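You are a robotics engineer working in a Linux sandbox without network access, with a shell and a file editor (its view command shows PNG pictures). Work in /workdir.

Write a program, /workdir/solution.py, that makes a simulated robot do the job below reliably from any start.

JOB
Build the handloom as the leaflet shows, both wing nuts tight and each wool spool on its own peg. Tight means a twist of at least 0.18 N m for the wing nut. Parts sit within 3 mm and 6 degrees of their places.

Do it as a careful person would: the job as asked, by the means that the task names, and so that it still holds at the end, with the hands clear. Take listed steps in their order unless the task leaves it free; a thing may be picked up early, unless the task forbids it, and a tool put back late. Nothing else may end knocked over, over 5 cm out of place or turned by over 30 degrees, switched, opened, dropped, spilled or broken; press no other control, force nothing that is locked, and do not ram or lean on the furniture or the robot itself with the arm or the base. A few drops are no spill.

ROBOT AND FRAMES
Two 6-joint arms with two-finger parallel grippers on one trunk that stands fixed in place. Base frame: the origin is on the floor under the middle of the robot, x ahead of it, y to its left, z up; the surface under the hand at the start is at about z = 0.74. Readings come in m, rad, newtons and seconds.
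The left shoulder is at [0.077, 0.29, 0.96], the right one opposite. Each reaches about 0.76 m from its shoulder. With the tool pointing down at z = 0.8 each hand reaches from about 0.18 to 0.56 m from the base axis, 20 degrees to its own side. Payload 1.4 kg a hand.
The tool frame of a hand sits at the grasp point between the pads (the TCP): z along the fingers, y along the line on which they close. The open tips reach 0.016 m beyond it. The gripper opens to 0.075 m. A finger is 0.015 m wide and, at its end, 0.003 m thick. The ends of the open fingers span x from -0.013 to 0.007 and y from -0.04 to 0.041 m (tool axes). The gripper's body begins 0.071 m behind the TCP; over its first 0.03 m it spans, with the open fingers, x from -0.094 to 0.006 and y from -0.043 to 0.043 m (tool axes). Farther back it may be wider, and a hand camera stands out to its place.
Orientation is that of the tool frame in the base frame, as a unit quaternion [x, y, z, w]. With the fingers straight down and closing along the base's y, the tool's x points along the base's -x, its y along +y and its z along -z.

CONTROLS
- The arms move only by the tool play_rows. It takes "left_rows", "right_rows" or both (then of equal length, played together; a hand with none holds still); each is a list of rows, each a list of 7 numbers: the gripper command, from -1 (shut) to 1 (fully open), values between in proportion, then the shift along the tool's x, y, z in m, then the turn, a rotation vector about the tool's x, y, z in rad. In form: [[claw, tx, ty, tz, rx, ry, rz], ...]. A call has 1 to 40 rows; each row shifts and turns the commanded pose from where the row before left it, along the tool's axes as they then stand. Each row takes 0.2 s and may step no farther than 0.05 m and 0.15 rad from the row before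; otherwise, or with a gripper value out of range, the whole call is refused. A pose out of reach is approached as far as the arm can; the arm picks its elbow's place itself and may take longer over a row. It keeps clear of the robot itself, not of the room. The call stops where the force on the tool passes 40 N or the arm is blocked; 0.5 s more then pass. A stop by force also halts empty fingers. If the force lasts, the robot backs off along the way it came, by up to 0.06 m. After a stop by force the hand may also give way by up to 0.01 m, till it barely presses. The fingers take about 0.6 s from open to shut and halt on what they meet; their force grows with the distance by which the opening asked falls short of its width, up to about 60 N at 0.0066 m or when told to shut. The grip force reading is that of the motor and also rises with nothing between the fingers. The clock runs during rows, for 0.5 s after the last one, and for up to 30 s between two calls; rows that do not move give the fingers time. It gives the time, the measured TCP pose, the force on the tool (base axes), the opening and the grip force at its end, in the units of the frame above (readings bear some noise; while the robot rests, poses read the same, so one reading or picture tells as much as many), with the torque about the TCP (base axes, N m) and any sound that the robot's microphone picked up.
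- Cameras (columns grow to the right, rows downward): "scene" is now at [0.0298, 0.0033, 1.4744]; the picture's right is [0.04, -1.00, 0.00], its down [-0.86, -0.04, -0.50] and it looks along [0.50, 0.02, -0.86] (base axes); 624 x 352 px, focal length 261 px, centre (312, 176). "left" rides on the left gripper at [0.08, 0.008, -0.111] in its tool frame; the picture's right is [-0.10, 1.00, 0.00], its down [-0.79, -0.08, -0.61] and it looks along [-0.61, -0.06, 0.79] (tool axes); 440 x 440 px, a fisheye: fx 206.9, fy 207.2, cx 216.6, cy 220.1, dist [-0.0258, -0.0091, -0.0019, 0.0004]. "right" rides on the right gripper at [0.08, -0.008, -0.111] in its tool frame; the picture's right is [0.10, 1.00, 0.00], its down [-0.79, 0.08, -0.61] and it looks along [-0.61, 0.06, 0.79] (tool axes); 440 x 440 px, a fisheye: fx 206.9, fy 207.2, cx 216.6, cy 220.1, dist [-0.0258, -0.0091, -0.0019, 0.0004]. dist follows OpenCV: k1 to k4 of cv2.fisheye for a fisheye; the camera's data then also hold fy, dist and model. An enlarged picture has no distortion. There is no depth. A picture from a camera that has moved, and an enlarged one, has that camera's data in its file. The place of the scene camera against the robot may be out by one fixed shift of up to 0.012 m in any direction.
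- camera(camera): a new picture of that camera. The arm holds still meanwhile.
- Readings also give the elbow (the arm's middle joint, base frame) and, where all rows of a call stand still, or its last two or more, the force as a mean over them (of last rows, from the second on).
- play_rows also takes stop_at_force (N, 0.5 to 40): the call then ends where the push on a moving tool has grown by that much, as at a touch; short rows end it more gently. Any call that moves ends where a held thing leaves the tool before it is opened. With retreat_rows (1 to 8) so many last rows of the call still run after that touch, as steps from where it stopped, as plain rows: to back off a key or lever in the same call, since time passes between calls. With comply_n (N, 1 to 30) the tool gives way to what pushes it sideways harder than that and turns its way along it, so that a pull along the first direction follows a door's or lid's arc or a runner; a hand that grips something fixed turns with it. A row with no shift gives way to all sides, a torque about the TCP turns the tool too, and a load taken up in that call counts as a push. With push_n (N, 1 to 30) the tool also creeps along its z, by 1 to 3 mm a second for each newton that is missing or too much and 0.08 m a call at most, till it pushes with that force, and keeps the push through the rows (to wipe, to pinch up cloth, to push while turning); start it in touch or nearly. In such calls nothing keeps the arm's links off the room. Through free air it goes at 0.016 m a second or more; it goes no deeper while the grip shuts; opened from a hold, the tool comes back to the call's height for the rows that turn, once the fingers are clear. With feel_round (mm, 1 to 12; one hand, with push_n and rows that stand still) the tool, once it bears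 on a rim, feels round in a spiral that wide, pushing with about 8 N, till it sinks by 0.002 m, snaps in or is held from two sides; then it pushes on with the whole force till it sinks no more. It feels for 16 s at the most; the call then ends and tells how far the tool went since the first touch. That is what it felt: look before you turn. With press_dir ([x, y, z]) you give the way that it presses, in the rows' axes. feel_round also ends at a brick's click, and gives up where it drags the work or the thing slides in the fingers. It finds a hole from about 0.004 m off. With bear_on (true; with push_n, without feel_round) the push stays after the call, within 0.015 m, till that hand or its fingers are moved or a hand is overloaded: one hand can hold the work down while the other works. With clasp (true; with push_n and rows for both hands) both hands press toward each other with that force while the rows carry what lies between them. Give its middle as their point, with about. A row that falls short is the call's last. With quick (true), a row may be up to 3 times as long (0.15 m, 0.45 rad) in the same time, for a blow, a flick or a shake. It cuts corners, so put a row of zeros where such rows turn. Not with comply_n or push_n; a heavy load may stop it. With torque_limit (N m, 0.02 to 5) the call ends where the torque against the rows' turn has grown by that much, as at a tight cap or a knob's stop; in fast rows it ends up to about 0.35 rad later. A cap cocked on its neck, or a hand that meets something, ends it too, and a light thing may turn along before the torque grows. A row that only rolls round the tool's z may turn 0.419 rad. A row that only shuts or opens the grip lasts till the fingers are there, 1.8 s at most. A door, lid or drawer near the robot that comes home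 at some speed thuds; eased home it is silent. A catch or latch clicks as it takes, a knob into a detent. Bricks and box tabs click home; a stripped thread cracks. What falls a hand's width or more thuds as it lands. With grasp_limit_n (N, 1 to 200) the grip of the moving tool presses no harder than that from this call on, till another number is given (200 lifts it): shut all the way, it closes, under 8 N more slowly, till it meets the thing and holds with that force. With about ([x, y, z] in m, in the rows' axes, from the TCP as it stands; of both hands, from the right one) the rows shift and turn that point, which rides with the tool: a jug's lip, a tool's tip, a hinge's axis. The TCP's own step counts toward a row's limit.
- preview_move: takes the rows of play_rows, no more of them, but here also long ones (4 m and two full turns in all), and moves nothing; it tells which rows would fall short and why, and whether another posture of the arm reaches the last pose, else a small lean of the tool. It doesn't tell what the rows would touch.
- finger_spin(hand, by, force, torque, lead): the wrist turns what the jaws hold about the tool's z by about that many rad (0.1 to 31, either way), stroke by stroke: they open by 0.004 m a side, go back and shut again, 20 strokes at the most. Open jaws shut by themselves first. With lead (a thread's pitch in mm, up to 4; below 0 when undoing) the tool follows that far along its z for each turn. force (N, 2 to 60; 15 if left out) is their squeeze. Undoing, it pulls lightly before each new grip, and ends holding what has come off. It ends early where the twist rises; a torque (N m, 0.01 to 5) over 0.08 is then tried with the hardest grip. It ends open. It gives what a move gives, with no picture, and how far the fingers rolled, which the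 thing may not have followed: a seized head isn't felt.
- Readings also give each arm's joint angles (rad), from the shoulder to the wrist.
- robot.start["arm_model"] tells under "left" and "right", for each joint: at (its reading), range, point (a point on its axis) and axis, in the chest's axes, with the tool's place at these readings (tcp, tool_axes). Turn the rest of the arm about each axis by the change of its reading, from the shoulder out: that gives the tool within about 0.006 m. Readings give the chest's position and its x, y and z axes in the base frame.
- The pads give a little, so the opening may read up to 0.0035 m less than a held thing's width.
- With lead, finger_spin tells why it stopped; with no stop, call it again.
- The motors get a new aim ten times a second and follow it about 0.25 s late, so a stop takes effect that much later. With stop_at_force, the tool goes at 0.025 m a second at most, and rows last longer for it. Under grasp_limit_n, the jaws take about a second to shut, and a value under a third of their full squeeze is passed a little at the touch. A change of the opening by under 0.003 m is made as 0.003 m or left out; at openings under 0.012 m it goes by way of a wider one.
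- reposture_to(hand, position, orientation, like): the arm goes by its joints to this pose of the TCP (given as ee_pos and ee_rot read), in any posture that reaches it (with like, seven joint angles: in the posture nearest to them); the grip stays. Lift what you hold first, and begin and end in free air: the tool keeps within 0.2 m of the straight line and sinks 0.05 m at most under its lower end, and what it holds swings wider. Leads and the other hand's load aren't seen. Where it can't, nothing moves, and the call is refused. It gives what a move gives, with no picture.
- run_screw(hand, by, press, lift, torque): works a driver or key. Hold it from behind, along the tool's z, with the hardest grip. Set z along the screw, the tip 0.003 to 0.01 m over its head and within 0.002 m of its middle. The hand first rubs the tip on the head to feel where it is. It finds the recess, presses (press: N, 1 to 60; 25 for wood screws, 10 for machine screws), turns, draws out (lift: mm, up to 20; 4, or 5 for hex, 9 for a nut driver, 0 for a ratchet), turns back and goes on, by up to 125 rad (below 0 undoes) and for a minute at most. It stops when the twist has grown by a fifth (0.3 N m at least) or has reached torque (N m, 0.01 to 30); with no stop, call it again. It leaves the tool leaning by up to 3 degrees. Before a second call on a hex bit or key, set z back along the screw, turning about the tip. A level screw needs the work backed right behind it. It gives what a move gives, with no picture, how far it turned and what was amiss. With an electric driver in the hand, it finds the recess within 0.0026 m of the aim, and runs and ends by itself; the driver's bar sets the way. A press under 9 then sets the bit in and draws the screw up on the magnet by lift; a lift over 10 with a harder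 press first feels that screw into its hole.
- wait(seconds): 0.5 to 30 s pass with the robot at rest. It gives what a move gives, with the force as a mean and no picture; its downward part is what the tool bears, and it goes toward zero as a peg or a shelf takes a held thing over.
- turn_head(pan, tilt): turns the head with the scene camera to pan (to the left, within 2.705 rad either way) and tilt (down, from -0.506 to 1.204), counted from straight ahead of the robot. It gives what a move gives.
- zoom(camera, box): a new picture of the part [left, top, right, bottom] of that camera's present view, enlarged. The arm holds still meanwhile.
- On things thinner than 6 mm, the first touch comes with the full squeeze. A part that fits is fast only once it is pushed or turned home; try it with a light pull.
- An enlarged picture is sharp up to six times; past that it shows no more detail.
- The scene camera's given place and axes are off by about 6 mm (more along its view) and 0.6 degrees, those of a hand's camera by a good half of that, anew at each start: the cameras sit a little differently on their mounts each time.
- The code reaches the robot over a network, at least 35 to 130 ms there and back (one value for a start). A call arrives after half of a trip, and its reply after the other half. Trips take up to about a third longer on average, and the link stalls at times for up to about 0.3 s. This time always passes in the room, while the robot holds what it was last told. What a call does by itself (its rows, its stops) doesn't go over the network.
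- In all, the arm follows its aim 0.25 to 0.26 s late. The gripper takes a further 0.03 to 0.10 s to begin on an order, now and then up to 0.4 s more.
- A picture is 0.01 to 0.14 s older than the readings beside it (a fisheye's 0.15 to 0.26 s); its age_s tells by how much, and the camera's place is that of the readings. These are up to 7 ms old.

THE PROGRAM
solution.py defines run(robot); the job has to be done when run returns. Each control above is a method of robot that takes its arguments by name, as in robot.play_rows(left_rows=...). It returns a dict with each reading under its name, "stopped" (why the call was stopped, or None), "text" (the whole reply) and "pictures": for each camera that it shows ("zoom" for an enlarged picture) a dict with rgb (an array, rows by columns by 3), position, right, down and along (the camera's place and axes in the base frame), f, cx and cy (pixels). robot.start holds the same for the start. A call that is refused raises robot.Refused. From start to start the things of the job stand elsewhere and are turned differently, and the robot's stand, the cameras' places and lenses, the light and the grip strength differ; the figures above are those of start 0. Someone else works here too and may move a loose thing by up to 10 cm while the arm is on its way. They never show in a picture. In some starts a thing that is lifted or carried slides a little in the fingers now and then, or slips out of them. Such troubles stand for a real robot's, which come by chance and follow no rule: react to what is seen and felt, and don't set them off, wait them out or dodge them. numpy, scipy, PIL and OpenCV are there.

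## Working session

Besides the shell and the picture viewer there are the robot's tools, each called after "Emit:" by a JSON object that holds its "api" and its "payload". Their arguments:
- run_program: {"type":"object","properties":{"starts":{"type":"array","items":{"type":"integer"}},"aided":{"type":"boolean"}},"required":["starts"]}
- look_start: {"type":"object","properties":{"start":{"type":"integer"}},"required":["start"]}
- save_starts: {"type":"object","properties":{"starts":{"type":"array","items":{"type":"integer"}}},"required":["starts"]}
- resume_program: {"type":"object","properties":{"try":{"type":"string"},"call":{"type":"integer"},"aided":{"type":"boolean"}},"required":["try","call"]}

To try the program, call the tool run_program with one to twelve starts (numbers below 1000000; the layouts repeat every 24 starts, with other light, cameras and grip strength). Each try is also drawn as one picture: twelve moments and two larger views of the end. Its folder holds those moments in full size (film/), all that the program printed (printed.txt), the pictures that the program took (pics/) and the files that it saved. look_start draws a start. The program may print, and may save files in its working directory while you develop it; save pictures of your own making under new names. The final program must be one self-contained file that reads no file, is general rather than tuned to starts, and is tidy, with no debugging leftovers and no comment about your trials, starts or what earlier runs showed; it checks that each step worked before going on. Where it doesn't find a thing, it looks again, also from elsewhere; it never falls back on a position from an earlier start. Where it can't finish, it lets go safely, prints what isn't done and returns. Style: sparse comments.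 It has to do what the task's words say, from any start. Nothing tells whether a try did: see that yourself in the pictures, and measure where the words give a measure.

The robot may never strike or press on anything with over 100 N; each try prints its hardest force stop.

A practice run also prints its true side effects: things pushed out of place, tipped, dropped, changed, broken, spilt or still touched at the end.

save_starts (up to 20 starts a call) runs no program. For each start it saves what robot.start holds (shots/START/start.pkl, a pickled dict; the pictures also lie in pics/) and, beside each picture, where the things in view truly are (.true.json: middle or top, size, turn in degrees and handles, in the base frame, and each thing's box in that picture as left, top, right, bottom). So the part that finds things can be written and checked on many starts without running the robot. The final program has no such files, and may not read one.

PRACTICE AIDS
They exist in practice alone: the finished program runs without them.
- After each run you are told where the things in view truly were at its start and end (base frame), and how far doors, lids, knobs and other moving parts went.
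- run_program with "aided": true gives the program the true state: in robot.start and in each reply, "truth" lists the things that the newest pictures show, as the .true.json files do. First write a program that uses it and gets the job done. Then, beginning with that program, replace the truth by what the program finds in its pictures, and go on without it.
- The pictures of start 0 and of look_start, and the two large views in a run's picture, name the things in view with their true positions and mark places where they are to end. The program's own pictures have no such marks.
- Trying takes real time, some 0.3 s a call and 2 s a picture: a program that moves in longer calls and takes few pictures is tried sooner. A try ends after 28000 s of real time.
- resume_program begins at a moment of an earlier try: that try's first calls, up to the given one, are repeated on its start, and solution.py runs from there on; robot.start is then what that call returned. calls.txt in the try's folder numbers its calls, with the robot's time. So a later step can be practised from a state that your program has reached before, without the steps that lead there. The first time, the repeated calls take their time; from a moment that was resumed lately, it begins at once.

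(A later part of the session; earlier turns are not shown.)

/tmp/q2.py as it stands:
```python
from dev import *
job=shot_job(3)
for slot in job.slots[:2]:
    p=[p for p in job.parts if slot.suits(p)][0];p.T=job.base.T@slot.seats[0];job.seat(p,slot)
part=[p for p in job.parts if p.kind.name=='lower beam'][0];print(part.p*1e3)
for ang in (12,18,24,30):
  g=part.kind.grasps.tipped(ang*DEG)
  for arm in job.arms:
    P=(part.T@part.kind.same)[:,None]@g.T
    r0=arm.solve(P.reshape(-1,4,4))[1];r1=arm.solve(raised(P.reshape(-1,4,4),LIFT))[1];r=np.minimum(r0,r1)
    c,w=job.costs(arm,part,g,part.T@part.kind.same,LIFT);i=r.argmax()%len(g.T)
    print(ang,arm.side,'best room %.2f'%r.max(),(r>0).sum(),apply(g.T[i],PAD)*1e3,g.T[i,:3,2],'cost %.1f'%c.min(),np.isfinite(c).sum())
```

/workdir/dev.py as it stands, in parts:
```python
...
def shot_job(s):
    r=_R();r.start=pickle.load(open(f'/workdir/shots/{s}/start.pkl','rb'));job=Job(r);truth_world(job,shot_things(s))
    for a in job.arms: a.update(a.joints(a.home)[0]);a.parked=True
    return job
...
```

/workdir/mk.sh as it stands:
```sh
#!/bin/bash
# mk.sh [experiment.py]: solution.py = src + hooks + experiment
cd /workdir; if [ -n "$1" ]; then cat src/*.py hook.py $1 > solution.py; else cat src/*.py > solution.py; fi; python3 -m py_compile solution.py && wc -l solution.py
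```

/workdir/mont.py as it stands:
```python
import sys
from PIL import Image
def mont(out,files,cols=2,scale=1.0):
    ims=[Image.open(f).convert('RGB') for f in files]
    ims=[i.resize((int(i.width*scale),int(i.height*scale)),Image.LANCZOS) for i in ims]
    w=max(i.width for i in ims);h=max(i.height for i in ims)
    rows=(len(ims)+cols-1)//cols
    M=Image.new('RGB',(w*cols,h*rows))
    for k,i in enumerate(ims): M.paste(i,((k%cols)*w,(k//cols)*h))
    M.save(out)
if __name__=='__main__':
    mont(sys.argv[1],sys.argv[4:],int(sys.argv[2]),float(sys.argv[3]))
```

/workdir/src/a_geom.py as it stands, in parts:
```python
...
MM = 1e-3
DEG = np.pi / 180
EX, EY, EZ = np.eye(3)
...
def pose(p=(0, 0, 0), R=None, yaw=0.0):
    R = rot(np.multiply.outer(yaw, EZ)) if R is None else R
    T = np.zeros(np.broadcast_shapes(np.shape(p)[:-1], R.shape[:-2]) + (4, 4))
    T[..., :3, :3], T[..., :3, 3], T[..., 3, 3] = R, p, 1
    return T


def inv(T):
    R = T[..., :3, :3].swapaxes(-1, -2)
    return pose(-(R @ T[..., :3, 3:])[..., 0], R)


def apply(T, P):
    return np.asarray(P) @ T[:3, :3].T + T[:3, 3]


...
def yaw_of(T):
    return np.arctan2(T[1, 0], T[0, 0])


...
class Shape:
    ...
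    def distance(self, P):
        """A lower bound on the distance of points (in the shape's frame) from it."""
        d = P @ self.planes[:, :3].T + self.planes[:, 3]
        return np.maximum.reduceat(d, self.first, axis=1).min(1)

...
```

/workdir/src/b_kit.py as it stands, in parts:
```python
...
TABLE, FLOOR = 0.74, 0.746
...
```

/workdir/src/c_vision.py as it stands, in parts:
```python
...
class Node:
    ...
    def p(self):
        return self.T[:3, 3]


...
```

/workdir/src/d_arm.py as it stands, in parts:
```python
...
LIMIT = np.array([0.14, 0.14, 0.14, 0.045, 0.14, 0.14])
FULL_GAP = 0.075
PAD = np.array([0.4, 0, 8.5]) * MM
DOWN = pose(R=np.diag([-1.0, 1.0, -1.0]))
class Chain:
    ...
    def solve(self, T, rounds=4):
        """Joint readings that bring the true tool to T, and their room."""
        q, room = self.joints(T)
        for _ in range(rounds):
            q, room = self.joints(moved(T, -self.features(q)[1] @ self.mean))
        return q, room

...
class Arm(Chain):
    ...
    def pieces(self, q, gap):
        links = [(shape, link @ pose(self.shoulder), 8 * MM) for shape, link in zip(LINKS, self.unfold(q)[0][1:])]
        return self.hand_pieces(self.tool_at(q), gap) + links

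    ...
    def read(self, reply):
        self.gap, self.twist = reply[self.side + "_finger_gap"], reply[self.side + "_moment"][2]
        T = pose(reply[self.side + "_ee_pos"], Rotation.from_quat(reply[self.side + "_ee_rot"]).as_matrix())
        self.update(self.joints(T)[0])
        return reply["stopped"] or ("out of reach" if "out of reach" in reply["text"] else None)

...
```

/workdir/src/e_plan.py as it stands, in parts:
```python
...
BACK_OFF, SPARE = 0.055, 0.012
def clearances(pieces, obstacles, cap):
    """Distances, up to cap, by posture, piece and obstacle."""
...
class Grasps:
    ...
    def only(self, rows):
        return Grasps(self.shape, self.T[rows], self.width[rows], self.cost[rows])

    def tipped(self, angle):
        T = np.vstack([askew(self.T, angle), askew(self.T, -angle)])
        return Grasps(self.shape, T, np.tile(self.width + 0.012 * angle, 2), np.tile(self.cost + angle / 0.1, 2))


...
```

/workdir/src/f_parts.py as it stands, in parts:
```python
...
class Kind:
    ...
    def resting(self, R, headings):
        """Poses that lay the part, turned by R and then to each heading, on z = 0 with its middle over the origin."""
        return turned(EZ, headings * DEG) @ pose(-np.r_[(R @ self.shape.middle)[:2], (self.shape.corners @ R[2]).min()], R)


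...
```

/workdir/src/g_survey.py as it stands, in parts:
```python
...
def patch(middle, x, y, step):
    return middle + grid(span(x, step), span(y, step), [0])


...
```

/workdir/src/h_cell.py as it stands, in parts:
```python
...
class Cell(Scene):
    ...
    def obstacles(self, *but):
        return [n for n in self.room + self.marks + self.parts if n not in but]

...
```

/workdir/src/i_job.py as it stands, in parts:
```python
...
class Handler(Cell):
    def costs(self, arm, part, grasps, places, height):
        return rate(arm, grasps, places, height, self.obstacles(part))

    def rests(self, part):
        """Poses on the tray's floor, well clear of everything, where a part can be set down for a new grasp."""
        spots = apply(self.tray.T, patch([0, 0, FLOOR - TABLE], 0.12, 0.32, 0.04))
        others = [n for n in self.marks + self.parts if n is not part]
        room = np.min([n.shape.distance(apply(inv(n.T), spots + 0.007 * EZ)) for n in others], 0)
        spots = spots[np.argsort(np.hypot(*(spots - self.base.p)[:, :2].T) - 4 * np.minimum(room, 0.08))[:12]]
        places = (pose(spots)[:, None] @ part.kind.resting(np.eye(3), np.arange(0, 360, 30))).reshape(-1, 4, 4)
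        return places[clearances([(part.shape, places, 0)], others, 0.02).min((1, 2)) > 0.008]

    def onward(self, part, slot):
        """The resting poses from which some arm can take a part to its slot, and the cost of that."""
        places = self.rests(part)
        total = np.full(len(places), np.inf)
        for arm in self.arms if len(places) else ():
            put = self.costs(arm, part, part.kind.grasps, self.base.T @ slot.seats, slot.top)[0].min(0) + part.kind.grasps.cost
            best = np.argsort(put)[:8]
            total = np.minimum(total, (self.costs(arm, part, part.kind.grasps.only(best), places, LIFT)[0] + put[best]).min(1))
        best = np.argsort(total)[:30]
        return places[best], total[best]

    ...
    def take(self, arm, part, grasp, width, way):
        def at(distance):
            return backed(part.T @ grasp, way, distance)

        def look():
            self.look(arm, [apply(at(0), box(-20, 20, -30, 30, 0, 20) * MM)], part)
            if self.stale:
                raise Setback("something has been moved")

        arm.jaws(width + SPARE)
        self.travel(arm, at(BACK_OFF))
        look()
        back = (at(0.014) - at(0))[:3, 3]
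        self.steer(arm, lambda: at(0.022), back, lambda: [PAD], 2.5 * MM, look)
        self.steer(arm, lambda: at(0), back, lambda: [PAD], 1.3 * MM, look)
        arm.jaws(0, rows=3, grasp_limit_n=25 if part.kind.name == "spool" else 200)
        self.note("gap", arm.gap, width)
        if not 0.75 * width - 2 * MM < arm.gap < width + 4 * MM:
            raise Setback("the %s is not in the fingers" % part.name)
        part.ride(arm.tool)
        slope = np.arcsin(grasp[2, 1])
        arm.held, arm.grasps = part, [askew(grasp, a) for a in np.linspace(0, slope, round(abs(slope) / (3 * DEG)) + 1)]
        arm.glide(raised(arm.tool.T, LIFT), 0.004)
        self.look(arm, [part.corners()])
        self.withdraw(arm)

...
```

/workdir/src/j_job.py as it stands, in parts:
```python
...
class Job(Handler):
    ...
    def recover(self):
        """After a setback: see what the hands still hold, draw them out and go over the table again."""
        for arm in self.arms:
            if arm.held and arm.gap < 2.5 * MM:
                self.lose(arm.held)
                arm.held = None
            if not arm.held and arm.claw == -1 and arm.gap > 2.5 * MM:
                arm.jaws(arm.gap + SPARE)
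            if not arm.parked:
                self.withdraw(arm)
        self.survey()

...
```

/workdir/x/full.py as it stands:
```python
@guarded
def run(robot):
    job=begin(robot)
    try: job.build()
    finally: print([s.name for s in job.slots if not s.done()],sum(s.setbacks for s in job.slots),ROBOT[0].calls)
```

```bash
cd /workdir && cat >> /tmp/q2.py <<'E'
slot=job.slots[2]
pl=job.rests(part);print(len(pl),[(apply(inv(job.tray.T),T[:3,3])[:2]*1e3).round().tolist()+[round(yaw_of(T)/DEG)] for T in pl][:40])
pl,on=job.onward(part,slot);print(on)
for ang in (0,6,12,18):
  g=part.kind.grasps.tipped(ang*DEG) if ang else part.kind.grasps
  for arm in job.arms:
    c,w=job.costs(arm,part,g,job.base.T@slot.seats,slot.top);i=c.min(0).argmin()
    print(ang,arm.side,'put %.1f'%c.min(),np.isfinite(c).sum(),apply(g.T[i],PAD)*1e3,g.T[i,:3,2])
E
./py /tmp/q2.py | tail -11
cat > /tmp/q.py <<'E'
from dev import *
def why(job,part,places=None,gs=None,lo=-0.15,dlo=-99):
    g=gs or part.kind.grasps;obs=job.obstacles(part)
    for arm in job.arms:
      for k,P in enumerate(part.T@part.kind.same if places is None else places):
        T=P@g.T;Q,room=arm.solve(T)
        d=clearances(arm.pieces(Q,g.width+SPARE),obs,0.02)
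        for i in range(len(T)):
            if room[i]>lo and d[i].min()>dlo:
                a,b=np.unravel_index(d[i].argmin(),d[i].shape)
                lim=np.minimum(Q[i]-arm.low,arm.high-Q[i]).argmin()
                print(arm.side[0],k,'w%.0f'%(g.width[i]*1e3),(apply(g.T[i],PAD)*1e3).round(),'lean %.0f'%(np.arccos(-g.T[i,2,2])/DEG),'h %.0f'%(yaw_of(T[i]@inv(DOWN))/DEG),'room %.2f j%d'%(room[i],lim),'d %.1f'%(d[i].min()*1e3),a,obs[b].name)
for s,i in ((18,0),(14,0)):
    job=shot_job(s);nut=[p for p in job.parts if p.kind.name=='nut'][i];print(s,nut.p)
    why(job,nut,lo=-0.1,dlo=-0.003)
job=shot_job(13);b=[p for p in job.parts if p.kind.name=='bracket'][1];print(b.p);why(job,b)
E
./py /tmp/q.py
```

```text
30 right best room 0.72 76 [  0.   -60.    11.39] [ 0.34  0.74 -0.59] cost inf 0
0 []
[]
0 left put 0.4 3 [   0.   -105.     10.97] [ 0.    0.89 -0.46]
0 right put 0.3 3 [   0.   -105.     10.97] [ 0.    0.89 -0.46]
6 left put 0.6 4 [  0.   105.    10.54] [ 0.1  -0.34 -0.93]
6 right put 0.6 3 [   0.   -105.     10.97] [ 0.05  0.89 -0.46]
12 left put 0.3 11 [  0.   -60.     9.82] [-0.2   0.17 -0.96]
12 right put 0.9 2 [  0.   -30.    10.84] [ 0.19  0.42 -0.89]
18 left put 0.0 20 [  0.   -60.     9.21] [-0.31  0.04 -0.95]
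18 right put 0.0 10 [  0.   -15.    10.84] [ 0.28  0.42 -0.86]
18 [ 0.21 -0.09  0.74]
l 1 w17 [ 0.  0. 10.] lean 47 h -130 room 0.61 j4 d -1.7 0 tray
l 1 w4 [-16.   0.  16.] lean 32 h -130 room 0.75 j5 d -1.8 0 tray
l 1 w4 [-16.   0.  16.] lean 40 h -130 room 0.72 j5 d -1.7 0 tray
l 1 w4 [-16.   0.  16.] lean 47 h -130 room 0.60 j4 d -1.8 0 tray
r 0 w4 [16.  0. 16.] lean 5 h 50 room 0.87 j2 d -2.2 1 tray
14 [ 0.26 -0.01  0.74]
l 1 w17 [0. 0. 8.] lean 2 h -177 room -0.08 j5 d 0.3 1 table
l 1 w41 [ 0.  0. 13.] lean 20 h -87 room 0.27 j3 d -1.6 0 tray
l 1 w41 [ 0.  0. 14.] lean 12 h -87 room 0.47 j3 d -1.5 0 tray
l 1 w41 [ 0.  0. 14.] lean 5 h -87 room 0.66 j3 d -1.3 0 tray
l 1 w41 [ 0.  0. 14.] lean 2 h -87 room 0.85 j3 d -1.2 0 tray
l 1 w41 [ 0.  0. 14.] lean 10 h -87 room 1.03 j3 d -1.4 0 tray
l 1 w41 [ 0.  0. 13.] lean 17 h -87 room 0.90 j2 d -1.5 0 floor
l 1 w41 [ 0.  0. 14.] lean 25 h -87 room 0.76 j2 d -1.9 0 floor
l 1 w41 [ 0.  0. 14.] lean 32 h -87 room 0.63 j2 d -2.3 0 floor
l 1 w41 [ 0.  0. 14.] lean 40 h -87 room 0.52 j2 d -2.4 0 floor
l 1 w41 [ 0.  0. 13.] lean 47 h -87 room 0.42 j2 d -2.5 0 floor
l 1 w41 [ 0.  0. 14.] lean 55 h -87 room 0.34 j2 d -2.4 0 floor
r 0 w41 [ 0.  0. 13.] lean 20 h 93 room 0.40 j3 d -1.7 1 floor
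r 0 w41 [ 0.  0. 14.] lean 12 h 93 room 0.57 j3 d -1.6 1 tray
r 0 w41 [ 0.  0. 14.] lean 5 h 93 room 0.74 j3 d -1.6 1 tray
r 0 w41 [ 0.  0. 14.] lean 2 h 93 room 0.90 j3 d -1.5 1 tray
r 0 w41 [ 0.  0. 14.] lean 10 h 93 room 0.94 j2 d -1.7 1 tray
r 0 w41 [ 0.  0. 13.] lean 17 h 93 room 0.81 j2 d -1.5 1 tray
r 0 w41 [ 0.  0. 14.] lean 25 h 93 room 0.69 j2 d -1.9 1 floor
r 0 w41 [ 0.  0. 14.] lean 32 h 93 room 0.59 j2 d -2.3 1 floor
r 0 w41 [ 0.  0. 14.] lean 40 h 93 room 0.49 j2 d -2.4 1 floor
r 0 w41 [ 0.  0. 13.] lean 47 h 93 room 0.40 j2 d -2.5 1 floor
[0.71 0.22 0.74]
l 0 w66 [-17.   0.  11.] lean 40 h 6 room 0.01 j2 d -9.3 5 orange spool
l 0 w66 [-17.   0.  11.] lean 47 h 6 room 0.50 j1 d -8.3 5 orange spool
l 0 w66 [-17.   0.  11.] lean 55 h 6 room 0.75 j1 d -6.5 5 orange spool
l 0 w66 [-17.   0.  11.] lean 62 h 6 room 0.77 j1 d -22.5 5 table
```

```bash
cd /workdir && python3 - <<'E'
s=open('/tmp/q.py').read();s=s[:s.index('for s,i in')]
open('/tmp/why.py','w').write(s)
open('/tmp/q.py','w').write(s+'''
for s,i in ((14,0),(18,0)):
    job=shot_job(s);nut=[p for p in job.parts if p.kind.name=='nut'][i];print(s,nut.p)
    g=nut.kind.grasps;why(job,nut,gs=g.only(g.width<0.005),lo=0,dlo=-0.012)
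for s in range(24):
    job=shot_job(s)
    print(s,[(apply(inv(job.tray.T),p.p)*1e3).round().astype(int).tolist()+[round(yaw_of(p.T)/DEG)] for p in job.parts if p.kind.name=='nut'],len(job.parts))
''')
E
./py /tmp/q.py
```

```text
14 [ 0.26 -0.01  0.74]
l 0 w4 [-16.   0.  16.] lean 20 h 3 room 0.54 j3 d -6.3 3 base
l 0 w4 [-16.   0.  16.] lean 12 h 3 room 0.66 j3 d -5.8 2 base
l 0 w4 [-16.   0.  16.] lean 5 h 3 room 0.77 j3 d -6.3 5 stand
l 0 w4 [16.  0. 16.] lean 20 h 3 room 0.45 j3 d -7.8 1 base
l 0 w4 [16.  0. 16.] lean 12 h 3 room 0.59 j3 d -4.2 1 tray
l 0 w4 [16.  0. 16.] lean 5 h 3 room 0.71 j3 d -4.0 1 tray
l 0 w4 [16.  0. 16.] lean 2 h 3 room 0.83 j3 d -3.8 1 tray
l 0 w4 [16.  0. 16.] lean 10 h 3 room 0.94 j5 d -11.2 5 stand
r 0 w4 [-16.   0.  16.] lean 20 h 3 room 0.54 j3 d -6.3 3 base
r 0 w4 [-16.   0.  16.] lean 12 h 3 room 0.67 j3 d -5.8 2 base
r 0 w4 [-16.   0.  16.] lean 5 h 3 room 0.80 j3 d -5.5 5 stand
r 0 w4 [16.  0. 16.] lean 20 h 3 room 0.44 j3 d -7.8 1 base
r 0 w4 [16.  0. 16.] lean 12 h 3 room 0.59 j3 d -4.2 1 tray
r 0 w4 [16.  0. 16.] lean 5 h 3 room 0.74 j3 d -4.0 1 tray
r 0 w4 [16.  0. 16.] lean 2 h 3 room 0.87 j3 d -3.8 1 tray
r 0 w4 [16.  0. 16.] lean 10 h 3 room 0.99 j2 d -10.3 5 stand
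18 [ 0.21 -0.09  0.74]
l 0 w4 [-16.   0.  16.] lean 20 h 50 room 0.02 j5 d -5.8 3 base
l 0 w4 [16.  0. 16.] lean 20 h 50 room 0.10 j5 d -4.7 3 base
l 0 w4 [16.  0. 16.] lean 12 h 50 room 0.06 j5 d -5.5 3 base
l 0 w4 [16.  0. 16.] lean 5 h 50 room 0.01 j5 d -9.8 5 stand
l 1 w4 [-16.   0.  16.] lean 25 h -130 room 0.78 j5 d -11.0 4 stand
l 1 w4 [-16.   0.  16.] lean 32 h -130 room 0.75 j5 d -1.8 0 tray
l 1 w4 [-16.   0.  16.] lean 40 h -130 room 0.72 j5 d -1.7 0 tray
l 1 w4 [-16.   0.  16.] lean 47 h -130 room 0.60 j4 d -1.8 0 tray
l 1 w4 [-16.   0.  16.] lean 55 h -130 room 0.46 j4 d -6.5 2 base
l 1 w4 [16.  0. 16.] lean 47 h -130 room 0.62 j4 d -6.0 5 base
l 1 w4 [16.  0. 16.] lean 55 h -130 room 0.49 j4 d -5.8 5 base
r 0 w4 [-16.   0.  16.] lean 20 h 50 room 0.63 j3 d -5.8 3 base
r 0 w4 [-16.   0.  16.] lean 12 h 50 room 0.79 j3 d -4.8 5 stand
r 0 w4 [16.  0. 16.] lean 20 h 50 room 0.54 j3 d -4.6 3 base
r 0 w4 [16.  0. 16.] lean 12 h 50 room 0.71 j3 d -5.4 3 base
r 0 w4 [16.  0. 16.] lean 5 h 50 room 0.87 j2 d -2.2 1 tray
0 [[-136, -194, 6, 97], [-68, -210, 6, -147]] 13
1 [[-2, -231, 6, -28], [-23, -421, 0, 68]] 13
2 [[-147, -244, 6, -46], [127, -268, 6, 109]] 13
3 [[-195, -169, 0, 71], [40, -271, 6, 159]] 13
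4 [[-71, -209, 6, 33], [57, -248, 6, 154]] 13
5 [[-111, -186, 6, -170], [-205, -186, 0, 81]] 13
6 [[-114, -452, 0, -123], [-5, -273, 6, 127]] 13
7 [[-151, -240, 6, 104], [84, -272, 6, -54]] 13
8 [[-116, -240, 6, 155], [13, -254, 6, 153]] 13
9 [[-24, -464, 0, -14], [-191, -204, 0, -45]] 13
10 [[-110, -224, 6, -175], [-198, -245, 0, -68]] 13
11 [[-27, -278, 6, 3], [-104, -428, 0, -41]] 13
12 [[68, -270, 6, -82], [-46, -396, 0, -138]] 13
13 [[-146, -256, 6, -24]] 12
14 [[-194, -72, -2, 3], [-38, -184, 6, 4]] 13
15 [[-95, -222, 6, 131], [-195, -202, 0, 32]] 13
16 [[-40, -262, 6, 50], [-12, -416, 0, -60]] 13
17 [[-136, -234, 6, 64]] 12
18 [[-194, 46, 0, 50], [-48, -463, 0, -80]] 13
19 [[76, -258, 6, 176], [-202, -234, 0, 89]] 13
20 [[-198, -272, 0, -114], [-127, -208, 6, -67]] 13
21 [[-75, -414, 0, -119], [-45, -209, 6, -150]] 13
22 [[8, -266, 6, 164], [-118, -186, 6, 162]] 13
23 [[-141, -198, 6, 79], [58, -252, 6, 43]] 13
```

```bash
cd /workdir && python3 - <<'E'
p='src/i_job.py';s=open(p).read()
a=s.index('    def rests(self, part):');b=s.index('    def onward(')
s=s[:a]+'''    def rests(self, part):
        """Poses on the tray or beside it, well clear of everything, where a part can be set down for a new grasp."""
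        spots = patch([0, 0, 0], 0.12, 0.48, 0.04)
        spots[:, 2] = (FLOOR - TABLE) * (abs(spots[:, 1]) < 0.37)
        spots, others = apply(self.tray.T, spots), [n for n in self.marks + self.parts if n is not part]
        room = np.min([n.shape.distance(apply(inv(n.T), spots + 0.007 * EZ)) for n in others], 0)
        found = []
        for spot in spots[np.argsort(np.hypot(*(spots - self.base.p)[:, :2].T) - 4 * np.minimum(room, 0.08))]:
            if len(found) < 120:
                places = pose(spot) @ part.kind.resting(np.eye(3), np.arange(0, 360, 30))
                found += list(places[clearances([(part.shape, places, 0)], others, 0.02).min((1, 2)) > 0.008])
        return np.reshape(found, (-1, 4, 4))

'''+s[b:]
s=s.replace('''grasp_limit_n=25 if part.kind.name == "spool" else 200)''','''grasp_limit_n=25 if part.kind.name == "spool" or width < 6 * MM else 200)''')
s=s.replace('''if not 0.75 * width - 2 * MM < arm.gap < width + 4 * MM:''','''if not max(0.75 * width - 2 * MM, EMPTY) < arm.gap < width + 4 * MM:''')
open(p,'w').write(s)
p='src/j_job.py';s=open(p).read()
s=s.replace('arm.gap < 2.5 * MM','arm.gap < EMPTY').replace('arm.gap > 2.5 * MM','arm.gap > EMPTY')
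open(p,'w').write(s)
p='src/d_arm.py';s=open(p).read()
s=s.replace('FULL_GAP = 0.075\n','FULL_GAP, EMPTY = 0.075, 0.001\n')
open(p,'w').write(s)
E
(./py /tmp/p.py 3 1 > /tmp/pa.txt 2>&1 &) ; ./py /tmp/p.py 18 2 > /tmp/pb.txt 2>&1; sleep 5; cat /tmp/pa.txt /tmp/pb.txt; ./mk.sh x/full.py
```

```text
== 3 [444.  46.] 23 s left_post:r0.3 right_pos:r0.2 lower_bea:FAIL no way to bring the lower beam right_bra:l1.6 left_brac:l3.1 heddle_ro:r0.0 top_beam:l0.1 left_wing:r1.4(t4 l5 n21 any 175) right_win:r1.7(t5 r5 n23 any 205) red_spool:r0.1 blue_spoo:l0.1 cream_spo:l0.1 orange_sp:l0.1
== 1 [430. -89.] 29 s left_post:r0.1 right_pos:r0.1 lower_bea:r3.6 -18 right_bra:r2.3 left_brac:l8.0>r1.6 heddle_ro:r0.0 top_beam:r0.0 left_wing:r1.3(t5 r4 n23 any 205) right_win:r1.2(t7 r5 n20 any 160) red_spool:l0.1 blue_spoo:l0.1 cream_spo:l0.1 orange_sp:l0.1
== 18 [ 330. -140.] 40 s left_post:r0.1 right_pos:r0.1 lower_bea:r2.9 6 right_bra:l6.9>r1.6 left_brac:l7.9>r1.6 heddle_ro:r0.0 top_beam:r0.0 left_wing:r1.2(t6 r4 n22 any 240) right_win:FAIL no way to bring the right wing nut red_spool:l0.1 blue_spoo:l0.7 cream_spo:l0.4 orange_sp:l0.7
== 2 [380. -39.] 28 s left_post:r0.1 right_pos:r0.1 lower_bea:l1.9 right_bra:l3.7 left_brac:l8.9>r1.9 heddle_ro:r0.0 top_beam:l0.0 left_wing:r1.3(t6 r4 n22 any 220) right_win:r2.4(t8 r4 n19 any 210) red_spool:l0.1 blue_spoo:l0.1 cream_spo:l0.1 orange_sp:l0.1
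1878 solution.py
```

Emit:
{"api": "run_program", "payload": {"starts": [0,1,2,6,9,13], "aided": true}}

```text
start 0: the program ran to its end; ended at 491 s after 395 calls; force stops 0; side effects: lm lower is still touched; picture: runs/031_start0/film.png
truly, at the start (base frame, m): loom post middle [0.454, -0.19, 0.846], turned -90.0 degrees; forked bracket middle [0.488, 0.186, 0.756], turned -136.0 degrees; loom post middle [0.526, -0.19, 0.846], turned -90.0 degrees; forked bracket middle [0.446, 0.342, 0.756], turned 96.0 degrees; thick lower beam middle [0.528, 0.01, 0.765], turned -90.0 degrees; heddle rod middle [0.405, -0.309, 0.761], turned 0.0 degrees; dark top beam middle [0.458, 0.01, 0.762], turned -90.0 degrees; red wool spool middle [0.417, 0.285, 0.771], turned -95.0 degrees; blue wool spool middle [0.287, 0.35, 0.771], turned 112.0 degrees; cream wool spool middle [0.527, 0.345, 0.771], turned -80.0 degrees; orange wool spool middle [0.316, 0.278, 0.771], turned 155.0 degrees; wing nut middle [0.269, -0.184, 0.756], turned 97.0 degrees; wing nut middle [0.337, -0.199, 0.756], turned -147.0 degrees; loom base middle [0.33, 0.01, 0.774], turned -90.0 degrees; blue tray middle [0.405, 0.01, 0.753], turned -90.0 degrees; loom leaflet middle [0.71, 0.019, 0.873], turned -91.0 degrees
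truly, at the end (base frame, m): loom post middle [0.372, -0.086, 0.851], turned -90.0 degrees; forked bracket middle [0.488, 0.186, 0.756], turned -136.0 degrees; loom post middle [0.371, 0.114, 0.851], turned -90.0 degrees; forked bracket middle [0.446, 0.342, 0.756], turned 96.0 degrees; thick lower beam middle [0.372, 0.014, 0.799], turned -90.0 degrees; heddle rod middle [0.405, -0.308, 0.761], turned 0.0 degrees; dark top beam middle [0.458, 0.011, 0.762], turned -90.0 degrees; red wool spool middle [0.417, 0.286, 0.771], turned -95.0 degrees; blue wool spool middle [0.287, 0.351, 0.771], turned 112.0 degrees; cream wool spool middle [0.527, 0.346, 0.771], turned -80.0 degrees; orange wool spool middle [0.316, 0.279, 0.771], turned 155.0 degrees; wing nut middle [0.269, -0.183, 0.756], turned 97.0 degrees; wing nut middle [0.337, -0.198, 0.756], turned -147.0 degrees; blue tray middle [0.405, 0.011, 0.753], turned -90.0 degrees; loom base middle [0.331, 0.013, 0.774], turned -90.0 degrees; loom leaflet middle [0.71, 0.019, 0.873], turned -91.0 degrees
['lower beam', 'right bracket', 'left bracket', 'heddle rod', 'top beam', 'left wing nut', 'right wing nut', 'red spool', 'blue spool', 'cream spool', 'orange spool'] 5 395
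EXC Setback('the lower beam does not go home')

start 1: the program ran to its end; ended at 227 s after 181 calls; force stops 0; side effects: lm lower is still touched; picture: runs/031_start1/film.png
truly, at the start (base frame, m): loom post middle [0.554, -0.29, 0.846], turned -90.0 degrees; forked bracket middle [0.589, 0.097, 0.756], turned -88.0 degrees; loom post middle [0.626, -0.29, 0.846], turned -90.0 degrees; forked bracket middle [0.584, 0.197, 0.756], turned 89.0 degrees; thick lower beam middle [0.628, -0.09, 0.765], turned -90.0 degrees; heddle rod middle [0.505, -0.409, 0.761], turned 0.0 degrees; dark top beam middle [0.558, -0.09, 0.762], turned -90.0 degrees; red wool spool middle [0.454, 0.093, 0.771], turned -155.0 degrees; blue wool spool middle [0.359, 0.108, 0.771], turned 104.0 degrees; cream wool spool middle [0.354, 0.222, 0.771], turned -59.0 degrees; orange wool spool middle [0.497, 0.256, 0.771], turned 134.0 degrees; wing nut middle [0.503, -0.32, 0.756], turned -28.0 degrees; wing nut middle [0.482, -0.51, 0.75], turned 68.0 degrees; loom base middle [0.43, -0.09, 0.774], turned -90.0 degrees; blue tray middle [0.505, -0.09, 0.753], turned -90.0 degrees
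truly, at the end (base frame, m): loom post middle [0.47, 0.01, 0.851], turned -89.0 degrees; forked bracket middle [0.589, 0.098, 0.756], turned -88.0 degrees; loom post middle [0.47, -0.19, 0.851], turned -89.0 degrees; forked bracket middle [0.584, 0.197, 0.756], turned 89.0 degrees; thick lower beam middle [0.136, -0.623, 0.976], turned 112.0 degrees; heddle rod middle [0.505, -0.409, 0.761], turned 0.0 degrees; dark top beam middle [0.558, -0.09, 0.762], turned -90.0 degrees; red wool spool middle [0.454, 0.093, 0.771], turned -155.0 degrees; blue wool spool middle [0.359, 0.108, 0.771], turned 104.0 degrees; cream wool spool middle [0.354, 0.222, 0.771], turned -59.0 degrees; orange wool spool middle [0.497, 0.256, 0.771], turned 134.0 degrees; wing nut middle [0.503, -0.32, 0.756], turned -28.0 degrees; wing nut middle [0.482, -0.51, 0.75], turned 68.0 degrees
['lower beam', 'right bracket', 'left bracket', 'heddle rod', 'top beam', 'left wing nut', 'right wing nut', 'red spool', 'blue spool', 'cream spool', 'orange spool'] 5 181
EXC Setback('no place to set the lower beam down')

start 2: the program ran to its end; ended at 512 s after 396 calls; force stops 0; side effects: lm lower is still touched; picture: runs/031_start2/film.png
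truly, at the start (base frame, m): loom post middle [0.504, -0.24, 0.846], turned -90.0 degrees; forked bracket middle [0.357, 0.291, 0.756], turned -88.0 degrees; loom post middle [0.576, -0.24, 0.846], turned -90.0 degrees; forked bracket middle [0.586, 0.277, 0.756], turned 84.0 degrees; thick lower beam middle [0.578, -0.04, 0.765], turned -90.0 degrees; heddle rod middle [0.455, -0.359, 0.761], turned 0.0 degrees; dark top beam middle [0.508, -0.04, 0.762], turned -90.0 degrees; red wool spool middle [0.559, 0.171, 0.771], turned -108.0 degrees; blue wool spool middle [0.369, 0.204, 0.771], turned 172.0 degrees; cream wool spool middle [0.453, 0.184, 0.771], turned -150.0 degrees; orange wool spool middle [0.259, 0.166, 0.765], turned 146.0 degrees; wing nut middle [0.308, -0.284, 0.756], turned -46.0 degrees; wing nut middle [0.582, -0.308, 0.756], turned 109.0 degrees
truly, at the end (base frame, m): loom post middle [0.42, 0.06, 0.851], turned -90.0 degrees; forked bracket middle [0.357, 0.291, 0.756], turned -88.0 degrees; loom post middle [0.42, -0.14, 0.851], turned -90.0 degrees; forked bracket middle [0.586, 0.277, 0.756], turned 84.0 degrees; thick lower beam middle [0.332, 0.437, 0.751], turned -30.0 degrees; heddle rod middle [0.455, -0.359, 0.761], turned 0.0 degrees; dark top beam middle [0.508, -0.04, 0.762], turned -90.0 degrees; red wool spool middle [0.559, 0.171, 0.771], turned -108.0 degrees; blue wool spool middle [0.369, 0.204, 0.771], turned 172.0 degrees; cream wool spool middle [0.453, 0.184, 0.771], turned -150.0 degrees; orange wool spool middle [0.259, 0.166, 0.765], turned 146.0 degrees; wing nut middle [0.308, -0.284, 0.756], turned -46.0 degrees; wing nut middle [0.582, -0.308, 0.756], turned 109.0 degrees; brass weight of 500 g middle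 [0.55, 0.75, 0.779], turned 90.0 degrees; brass weight of 200 g middle [0.55, 0.808, 0.771], turned 90.0 degrees
truly, parts that move: teal sweet box right front ear turns from 90 (shut) to 0 (open) degrees: -0 at the start, -0 to -0 on the way, -0 at the end
['lower beam', 'right bracket', 'left bracket', 'heddle rod', 'top beam', 'left wing nut', 'right wing nut', 'red spool', 'blue spool', 'cream spool', 'orange spool'] 5 396
EXC Setback('the lower beam does not go on')

start 6: the program ran to its end; ended at 401 s after 323 calls; force stops 0; side effects: lm lower is still touched; picture: runs/031_start6/film.png
truly, at the start (base frame, m): loom post middle [0.504, -0.34, 0.846], turned -90.0 degrees; forked bracket middle [0.537, 0.047, 0.756], turned 77.0 degrees; loom post middle [0.576, -0.34, 0.846], turned -90.0 degrees; forked bracket middle [0.504, 0.19, 0.756], turned -173.0 degrees; thick lower beam middle [0.578, -0.14, 0.765], turned -90.0 degrees; heddle rod middle [0.455, -0.459, 0.761], turned 0.0 degrees; dark top beam middle [0.508, -0.14, 0.762], turned -90.0 degrees; red wool spool middle [0.429, 0.193, 0.771], turned 25.0 degrees; blue wool spool middle [0.404, 0.05, 0.771], turned 157.0 degrees; cream wool spool middle [0.371, 0.117, 0.771], turned -176.0 degrees; orange wool spool middle [0.53, 0.113, 0.771], turned 81.0 degrees; wing nut middle [0.341, -0.592, 0.75], turned -123.0 degrees; wing nut middle [0.45, -0.413, 0.756], turned 127.0 degrees; loom base middle [0.38, -0.14, 0.774], turned -90.0 degrees; blue tray middle [0.455, -0.14, 0.753], turned -90.0 degrees; brass weight of 500 g middle [0.55, 0.65, 0.779], turned 90.0 degrees
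truly, at the end (base frame, m): loom post middle [0.452, -0.084, 0.852], turned -69.0 degrees; forked bracket middle [0.537, 0.047, 0.756], turned 77.0 degrees; loom post middle [0.38, 0.102, 0.855], turned -69.0 degrees; forked bracket middle [0.504, 0.19, 0.756], turned -173.0 degrees; thick lower beam middle [0.148, 0.65, 0.89], turned 66.0 degrees; heddle rod middle [0.455, -0.459, 0.761], turned 0.0 degrees; dark top beam middle [0.535, -0.132, 0.762], turned -72.0 degrees; red wool spool middle [0.429, 0.193, 0.771], turned 25.0 degrees; blue wool spool middle [0.367, 0.156, 0.771], turned 166.0 degrees; cream wool spool middle [0.335, 0.17, 0.771], turned -120.0 degrees; orange wool spool middle [0.53, 0.113, 0.771], turned 81.0 degrees; wing nut middle [0.341, -0.592, 0.75], turned -123.0 degrees; wing nut middle [0.45, -0.413, 0.756], turned 127.0 degrees
['left post', 'right post', 'lower beam', 'right bracket', 'left bracket', 'heddle rod', 'top beam', 'left wing nut', 'right wing nut', 'red spool', 'blue spool', 'cream spool', 'orange spool'] 7 323
EXC Setback('no place to set the lower beam down')

start 9: the program ran to its end; ended at 1690 s after 1042 calls; force stops 0; side effects: none; picture: runs/031_start9/film.png
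truly, at the start (base frame, m): loom post middle [0.504, -0.24, 0.846], turned -90.0 degrees; forked bracket middle [0.564, 0.297, 0.756], turned -99.0 degrees; loom post middle [0.576, -0.24, 0.846], turned -90.0 degrees; forked bracket middle [0.492, 0.277, 0.756], turned 171.0 degrees; thick lower beam middle [0.578, -0.04, 0.765], turned -90.0 degrees; heddle rod middle [0.455, -0.359, 0.761], turned 0.0 degrees; dark top beam middle [0.508, -0.04, 0.762], turned -90.0 degrees; red wool spool middle [0.314, 0.242, 0.771], turned 145.0 degrees; blue wool spool middle [0.459, 0.154, 0.771], turned -158.0 degrees; cream wool spool middle [0.433, 0.306, 0.771], turned -17.0 degrees; orange wool spool middle [0.703, 0.231, 0.765], turned 99.0 degrees; wing nut middle [0.431, -0.503, 0.75], turned -14.0 degrees; wing nut middle [0.264, -0.243, 0.75], turned -45.0 degrees; brass weight of 500 g middle [0.55, 0.75, 0.779], turned 90.0 degrees
truly, at the end (base frame, m): loom post middle [0.416, 0.061, 0.851], turned -95.0 degrees; forked bracket middle [0.384, -0.137, 0.867], turned -94.0 degrees; loom post middle [0.401, -0.138, 0.851], turned -94.0 degrees; forked bracket middle [0.399, 0.063, 0.867], turned -95.0 degrees; thick lower beam middle [0.409, -0.038, 0.799], turned -94.0 degrees; heddle rod middle [0.373, -0.032, 0.87], turned 86.0 degrees; dark top beam middle [0.409, -0.039, 0.93], turned -94.0 degrees; red wool spool middle [0.314, 0.243, 0.771], turned 144.0 degrees; blue wool spool middle [0.458, 0.155, 0.771], turned -159.0 degrees; cream wool spool middle [0.433, 0.306, 0.771], turned -17.0 degrees; orange wool spool middle [0.703, 0.231, 0.765], turned 99.0 degrees; wing nut middle [0.416, 0.061, 0.948], turned 146.0 degrees; wing nut middle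 [0.415, -0.144, 0.948], turned 132.0 degrees; loom base middle [0.369, -0.035, 0.774], turned -94.0 degrees; blue tray middle [0.453, -0.039, 0.753], turned -90.0 degrees
['right wing nut', 'red spool', 'blue spool', 'cream spool', 'orange spool'] 9 1042
EXC Setback('the right wing nut is not to be found')

start 13: the program ran to its end; ended at 482 s after 355 calls; force stops 0; side effects: none; picture: runs/031_start13/film.png
truly, at the start (base frame, m): loom post middle [0.504, -0.24, 0.846], turned -90.0 degrees; forked bracket middle [0.474, 0.165, 0.756], turned 108.0 degrees; loom post middle [0.576, -0.24, 0.846], turned -90.0 degrees; forked bracket middle [0.709, 0.237, 0.75], turned -174.0 degrees; thick lower beam middle [0.578, -0.04, 0.765], turned -90.0 degrees; heddle rod middle [0.455, -0.359, 0.761], turned 0.0 degrees; dark top beam middle [0.508, -0.04, 0.762], turned -90.0 degrees; red wool spool middle [0.305, 0.295, 0.771], turned -107.0 degrees; blue wool spool middle [0.501, 0.304, 0.771], turned -39.0 degrees; cream wool spool middle [0.373, 0.188, 0.771], turned -148.0 degrees; orange wool spool middle [0.572, 0.252, 0.771], turned -139.0 degrees; wing nut middle [0.309, -0.295, 0.756], turned -24.0 degrees; loom base middle [0.38, -0.04, 0.774], turned -90.0 degrees; blue tray middle [0.455, -0.04, 0.753], turned -90.0 degrees
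truly, at the end (base frame, m): loom post middle [0.42, -0.14, 0.851], turned -90.0 degrees; forked bracket middle [0.403, -0.14, 0.867], turned -90.0 degrees; loom post middle [0.42, 0.06, 0.851], turned -90.0 degrees; forked bracket middle [0.709, 0.237, 0.75], turned -174.0 degrees; thick lower beam middle [0.421, -0.04, 0.799], turned -90.0 degrees; heddle rod middle [0.455, -0.359, 0.761], turned 0.0 degrees; dark top beam middle [0.508, -0.04, 0.762], turned -90.0 degrees; red wool spool middle [0.305, 0.295, 0.771], turned -107.0 degrees; blue wool spool middle [0.501, 0.304, 0.771], turned -39.0 degrees; cream wool spool middle [0.373, 0.188, 0.771], turned -148.0 degrees; orange wool spool middle [0.572, 0.252, 0.771], turned -139.0 degrees; wing nut middle [0.669, -0.32, 0.75], turned 107.0 degrees; wing nut middle [0.309, -0.295, 0.756], turned -24.0 degrees
['left bracket', 'heddle rod', 'top beam', 'left wing nut', 'right wing nut', 'red spool', 'blue spool', 'cream spool', 'orange spool'] 6 355
EXC Setback('no way to bring the left bracket')
```

```bash
cd /workdir; grep -nE "step|plan|SETBACK|deliver|inspect|set down|STOPPED|TEXT|SOUND|gap [0-9.]+ [0-9.]+$" runs/031_start0/log.txt | grep -v "  move" | cut -d: -f2- | cut -c1-170 | head -60
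```

```text
36 step left post
36 plan left post right 0.1 [ 525.24 -194.28  747.01] [  0.   0. 150.] [ 500.      0.   -866.03] tip 0 0
58 gap 0.0147 15.7
61 step left post
61 deliver 0.0 0
86 inspect [-0.51 -0.2   0.36] [0.0, -0.4, 0.2] 0.81 365
86 step right post
86 plan right post right 0.1 [ 453.02 -196.01  746.94] [  0.   0. 150.] [ 342.02    0.   -939.69] tip 0 0
97 gap 0.0147 15.7
100 step right post
100 deliver 0.0 0
131 inspect [-0.32 -0.16  0.86] [-0.1, -0.2, 0.0] 0.83 392
131 step lower beam
131 plan lower beam right 1.9 [525.16   5.02 753.72] [   0.   -105.     11.26] [   0.    819.15 -573.58] tip 0 0
151 gap 0.0336 34.0
154 step lower beam
154 deliver 0.6 0
206 SETBACK lower beam the lower beam does not go home
206 step lower beam
216 step lower beam
216 deliver 0.3 0
272 SETBACK lower beam the lower beam does not go home
272 step lower beam
282 step lower beam
282 deliver 0.3 0
282 SETBACK lower beam no place to set the lower beam down
282 step lower beam
289 step lower beam
289 deliver 0.3 0
341 SETBACK lower beam the lower beam does not go home
341 step lower beam
351 step lower beam
351 deliver 0.3 0
395 SETBACK lower beam the lower beam does not go home
    self.deliver(holder[0], slot)
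  File "solution.py", line 1532, in deliver
```

```bash
cd /workdir && awk '$1>=131 && $1<=206' runs/031_start0/log.txt | cut -c1-260
```

```text
131 look r agree 0.93 tool [ 0.6 -1.6 -1.1 -0.1  0.1 -0.4] base [-0.13  0.19] post 392/0.83 d[-0.6 -0.1  0.9 -0.1 -0.2 -0.1]est-true [-3.1 -5.7  1.3] tilt 0.3/0   1.5s
131 inspect [-0.32 -0.16  0.86] [-0.1, -0.2, 0.0] 0.83 392
131 step lower beam
131 CHECKPOINT lower beam t=181 real=288
131 plan lower beam right 1.9 [525.16   5.02 753.72] [   0.   -105.     11.26] [   0.    819.15 -573.58] tip 0 0
133   move r 24 miss [-3.4 -2.3 -2.8 -0.3  0.2  0.1] F [-2.45, 0.77, 1.03] gap 45.7
135 look r agree 0.90 tool [ 0.6  2.4  2.4  0.1 -0.9 -0.1] base [-0.03 -0.41] lower beam 233/0.92 d[-0.4  0.3 -0.1 -0.3  0.  -0.1]est-true [-3.2 -4.7 -0.5] tilt 0.1/0   1.7s
136   move r 10 miss [-0.4  0.4  2.8  0.1 -0.3  0.1] F [-0.25, -1.4, 1.35] gap 45.7
138 look r agree 0.84 tool [ 0.6 -1.2  0.4  0.1 -0.1 -0.1] base [0.1 0. ] lower beam 168/0.84 d[-0.7  1.4  0.  -0.1  0.   0.1]est-true [-3.9 -3.2 -0.5] tilt 0.2/0   1.4s
138   steer [-0.7   2.22 -3.09]
139   move r 9 miss [-2.8 -1.5 -1.   0.   0.4  0.3] F [-4.0, -1.19, 2.01] gap 45.7
141 look r agree 0.89 tool [ 0.1  0.1 -0.4  0.   0.   0. ] base [-0.01  0.01] lower beam 137/0.89 d[ 1.   0.5  0.   0.1  0.  -0.5]est-true [-2.9 -2.8 -0.5] tilt 0.1/0   1.4s
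141   steer [2.66 1.84 1.33]
142   move r 9 miss [ 2.2  0.   1.8  0.1 -0.4  0. ] F [-1.37, -1.28, 2.94] gap 45.7
144 look r agree 0.87 tool [-0.2 -0.2  0.1 -0.  -0.   0.1] base [0.03 0.  ] lower beam 166/0.85 d[-0.2 -0.3 -0.  -0.   0.   0.1]est-true [-3.1 -3.1 -0.5] tilt 0.1/0   1.4s
144   steer [-1.88 -0.11 -1.92]
145   move r 9 miss [ 2.4  0.9  2.  -0.  -0.6 -0. ] F [0.34, -1.43, 2.29] gap 45.7
147 look r agree 0.86 tool [-0.2  0.  -0.2 -0.   0.1 -0. ] base [-0.14 -0.01] lower beam 65/0.98 d[-0.1  0.  -0.   0.1  0.  -0.1]est-true [-3.1 -3.  -0.5] tilt 0.1/0   1.6s
147   steer [-2.51 -0.87 -1.95]
148   move r 9 miss [ 0.4  0.2 -0.7  0.  -0.   0.1] F [-0.82, -0.77, 2.2] gap 45.7
150 look r agree 0.87 tool [ 0.3  0.3  0.2  0.   0.  -0. ] base [-0.11 -0.09] lower beam 61/0.97 d[ 0.  0. -0.  0. -0.  0.]est-true [-3.1 -3.  -0.5] tilt 0.1/0   1.2s
150   steer [-0.55 -0.41  0.5 ]
151 gap 0.0336 34.0
152   move r 11 miss [ -4.4  -3.  -10.3  -1.3   1.4  -0.4] F [1.36, 0.19, -4.09] gap 33.6
154 look r agree 0.91 tool [ 0.  -0.9 -2.  -0.2  0.  -0.1] base [ 0.18 -0.19]  held 119/0.97 d[-0.  -0.4 -0.1 -0.2 -0.   0.1] est-true [-2.4 -4.1 -0.6] tilt 2.1/2  1.6s
154 step lower beam
154 CHECKPOINT lower beam t=214 real=330
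154 deliver 0.6 0
155   move r 12 miss [-3.4 -2.6 -7.9 -1.7  1.1 -0.6] F [1.09, -0.19, 1.33] gap 33.6
158 look r agree 0.92 tool [-2.3 -0.8 -0.4  0.  -0.1  0.3] base [-0.09 -0.  ]  held 195/0.96 d[ 0.   0.  -0.2  0.1  0.4 -0.2] est-true [-2.3 -7.2  6.6] tilt 2.1/5  2.6s
159   move r 9 miss [-1.9 -3.6 -5.1 -1.4  0.8 -0.5] F [1.1, -1.37, 1.43] gap 33.6
162 look r agree 0.88 tool [ 0.4 -0.6 -0.   0.1 -0.  -0.1] base [-0.08  0.04]  held 195/0.97 d[ 0.4 -0.1 -0.   0.   0.2  0. ] est-true [-2.5 -7.   6. ] tilt 1.5/4  2.4s
162   steer [-0.7   4.89 10.66]
163   move r 10 miss [-0.5 -1.5 -3.7 -0.8  0.2 -0.2] F [0.19, -0.5, 1.34] gap 33.6
166 look r agree 0.88 tool [ 0.  -0.2 -0.2  0.   0.  -0. ] base [-0.04  0.01]  held 195/0.98 d[ 0.2 -0.   0.1 -0.   0.1  0. ] est-true [-2.2 -7.3  5.3] tilt 0.8/4  2.4s
166   steer [-0.42  2.08  7.32]
167   move r 10 miss [-0.6 -0.6 -2.2 -0.3  0.3 -0.1] F [0.15, -1.2, 1.63] gap 33.6
170 look r agree 0.90 tool [ 0.2 -0.1 -0.  -0.  -0.1  0. ] base [ 0.02 -0.06]  held 195/0.97 d[ 0.3 -0.1  0.1  0.   0.1  0. ] est-true [-2.4 -7.2  5. ] tilt 0.4/3  3.4s
170   steer [0.01 0.73 3.76]
171   move r 5 miss [ 1.1 -0.4 -1.5 -0.4  0.  -0.2] F [0.85, -1.22, 2.07] gap 33.6
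174 look r agree 0.87 tool [-0.4  0.3 -0.1  0.   0.1  0.1] base [-0.09 -0.07]  held 195/0.96 d[-0.1  0.  -0.  -0.  -0.1 -0. ] est-true [-2.3 -7.6  5.9] tilt 0.3/3  2.5s
174 gate 163.0 154.35550450664482
175   move r 8 miss [ 0.  -0.7 -0.6 -0.5  0.3 -0.1] F [0.45, -1.19, 1.47] gap 33.6
178 look r agree 0.90 tool [-0.4  0.1 -0.4 -0.   0.1  0.1] base [ 0.06 -0.17]  held 195/0.97 d[-0.1  0.1  0.  -0.  -0.   0. ] est-true [-2.6 -7.2  6.2] tilt 0.6/3  2.4s
178   steer [0.38 0.5  2.74]
179   move r 6 miss [ 1.  -1.3 -0.7 -0.2  0.2 -0.4] F [-0.68, -0.04, 0.92] gap 33.6
182 look r agree 0.90 tool [-0.1  1.  -0.3 -0.1 -0.   0.2] base [ 0.26 -0.31]  held 195/0.98 d[ 0.2 -0.   0.1  0.   0.1 -0. ] est-true [-2.  -8.1  5.3] tilt 0.3/3  2.6s
182 gate 134.0 125.86875927698782
183   move r 12 miss [ 0.6  0.1 -1.3 -0.  -0.2  0.2] F [0.27, -0.9, 1.47] gap 33.6
186 look r agree 0.91 tool [ 0.5 -1.  -1.3 -0.2  0.2 -0.3] base [ 0.22 -0.07]  held 195/0.99 d[ 0.5 -0.   0.3  0.   0.3  0. ] est-true [-1.8 -7.   4.4] tilt 0.4/3  3.4s
186   steer [-1.13  1.04  4.55]
187   move r 10 miss [-0.3 -0.8  0.2 -0.2  0.  -0.4] F [-1.31, -0.61, 1.16] gap 33.6
190 look r agree 0.89 tool [0.  0.2 0.2 0.1 0.  0.1] base [0.05 0.17]  held 195/0.97 d[ 0.4 -0.1  0.3  0.   0.2 -0. ] est-true [-2.4 -6.6  4.8] tilt 0.2/2  2.9s
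190   steer [-0.61  0.69  0.84]
191   move r 6 miss [ 1.2  0.8  0.6 -0.2 -0.2  0.2] F [-0.2, -0.28, 1.43] gap 33.6
194 look r agree 0.89 tool [-0.6 -0.5 -0.  -0.1  0.1 -0.1] base [-0.   -0.01]  held 195/0.98 d[ 0.4  0.   0.2 -0.   0.2  0. ] est-true [-2.4 -7.7  3.6] tilt 0.4/2  2.7s
194 gate 70.0 63.469389779360455
195   move r 23 miss [ 1.5  1.1  6.1  0.9 -0.2  0.2] F [-0.49, -1.8, 4.26] gap 33.6
198 look r agree 0.87 tool [-0.8 -0.2 -0.5  0.   0.1  0. ] base [-0.18  0.22]  held 195/0.97 d[ 0.2  0.   0.1  0.   0.  -0.1] est-true [-2.6 -6.9  2.4] tilt 1.0/0  3.9s
198 down 5.8368018945885725
199   move r 4 miss [0.6 1.3 8.7 1.4 0.1 0.1] F [-3.02, -4.37, 8.1] gap 33.6
202 look r agree 0.88 tool [ 0.2 -0.6  0.4  0.  -0.  -0.2] base [-0.13  0.05]  held 195/0.98 d[ 0.5  0.   0.2  0.   0.2 -0. ] est-true [-3.  -7.   2.4] tilt 1.3/0  3.7s
202 down 5.3671907204969616
203   move r 6 miss [ 1.5  2.  14.3  2.6  0.1  0.1] F [-5.52, -6.34, 12.11] gap 33.6
206 look r agree 0.90 tool [-0.5 -0.9  0.6 -0.   0.  -0.1] base [-0.05  0.47]  held 195/0.98 d[ 1.2  0.   0.5 -0.   0.8  0.1] est-true [-3.2 -7.4  1.7] tilt 2.0/1  3.5s
206 down 7.8377737975307005
206 SETBACK lower beam the lower beam does not go home
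206 step lower beam
```

```bash
cd /workdir && python3 mont.py v/a.png 1 0.9 runs/031_start0/o/0162.jpg runs/031_start0/o/0198.jpg
```

```text
(no output)
```

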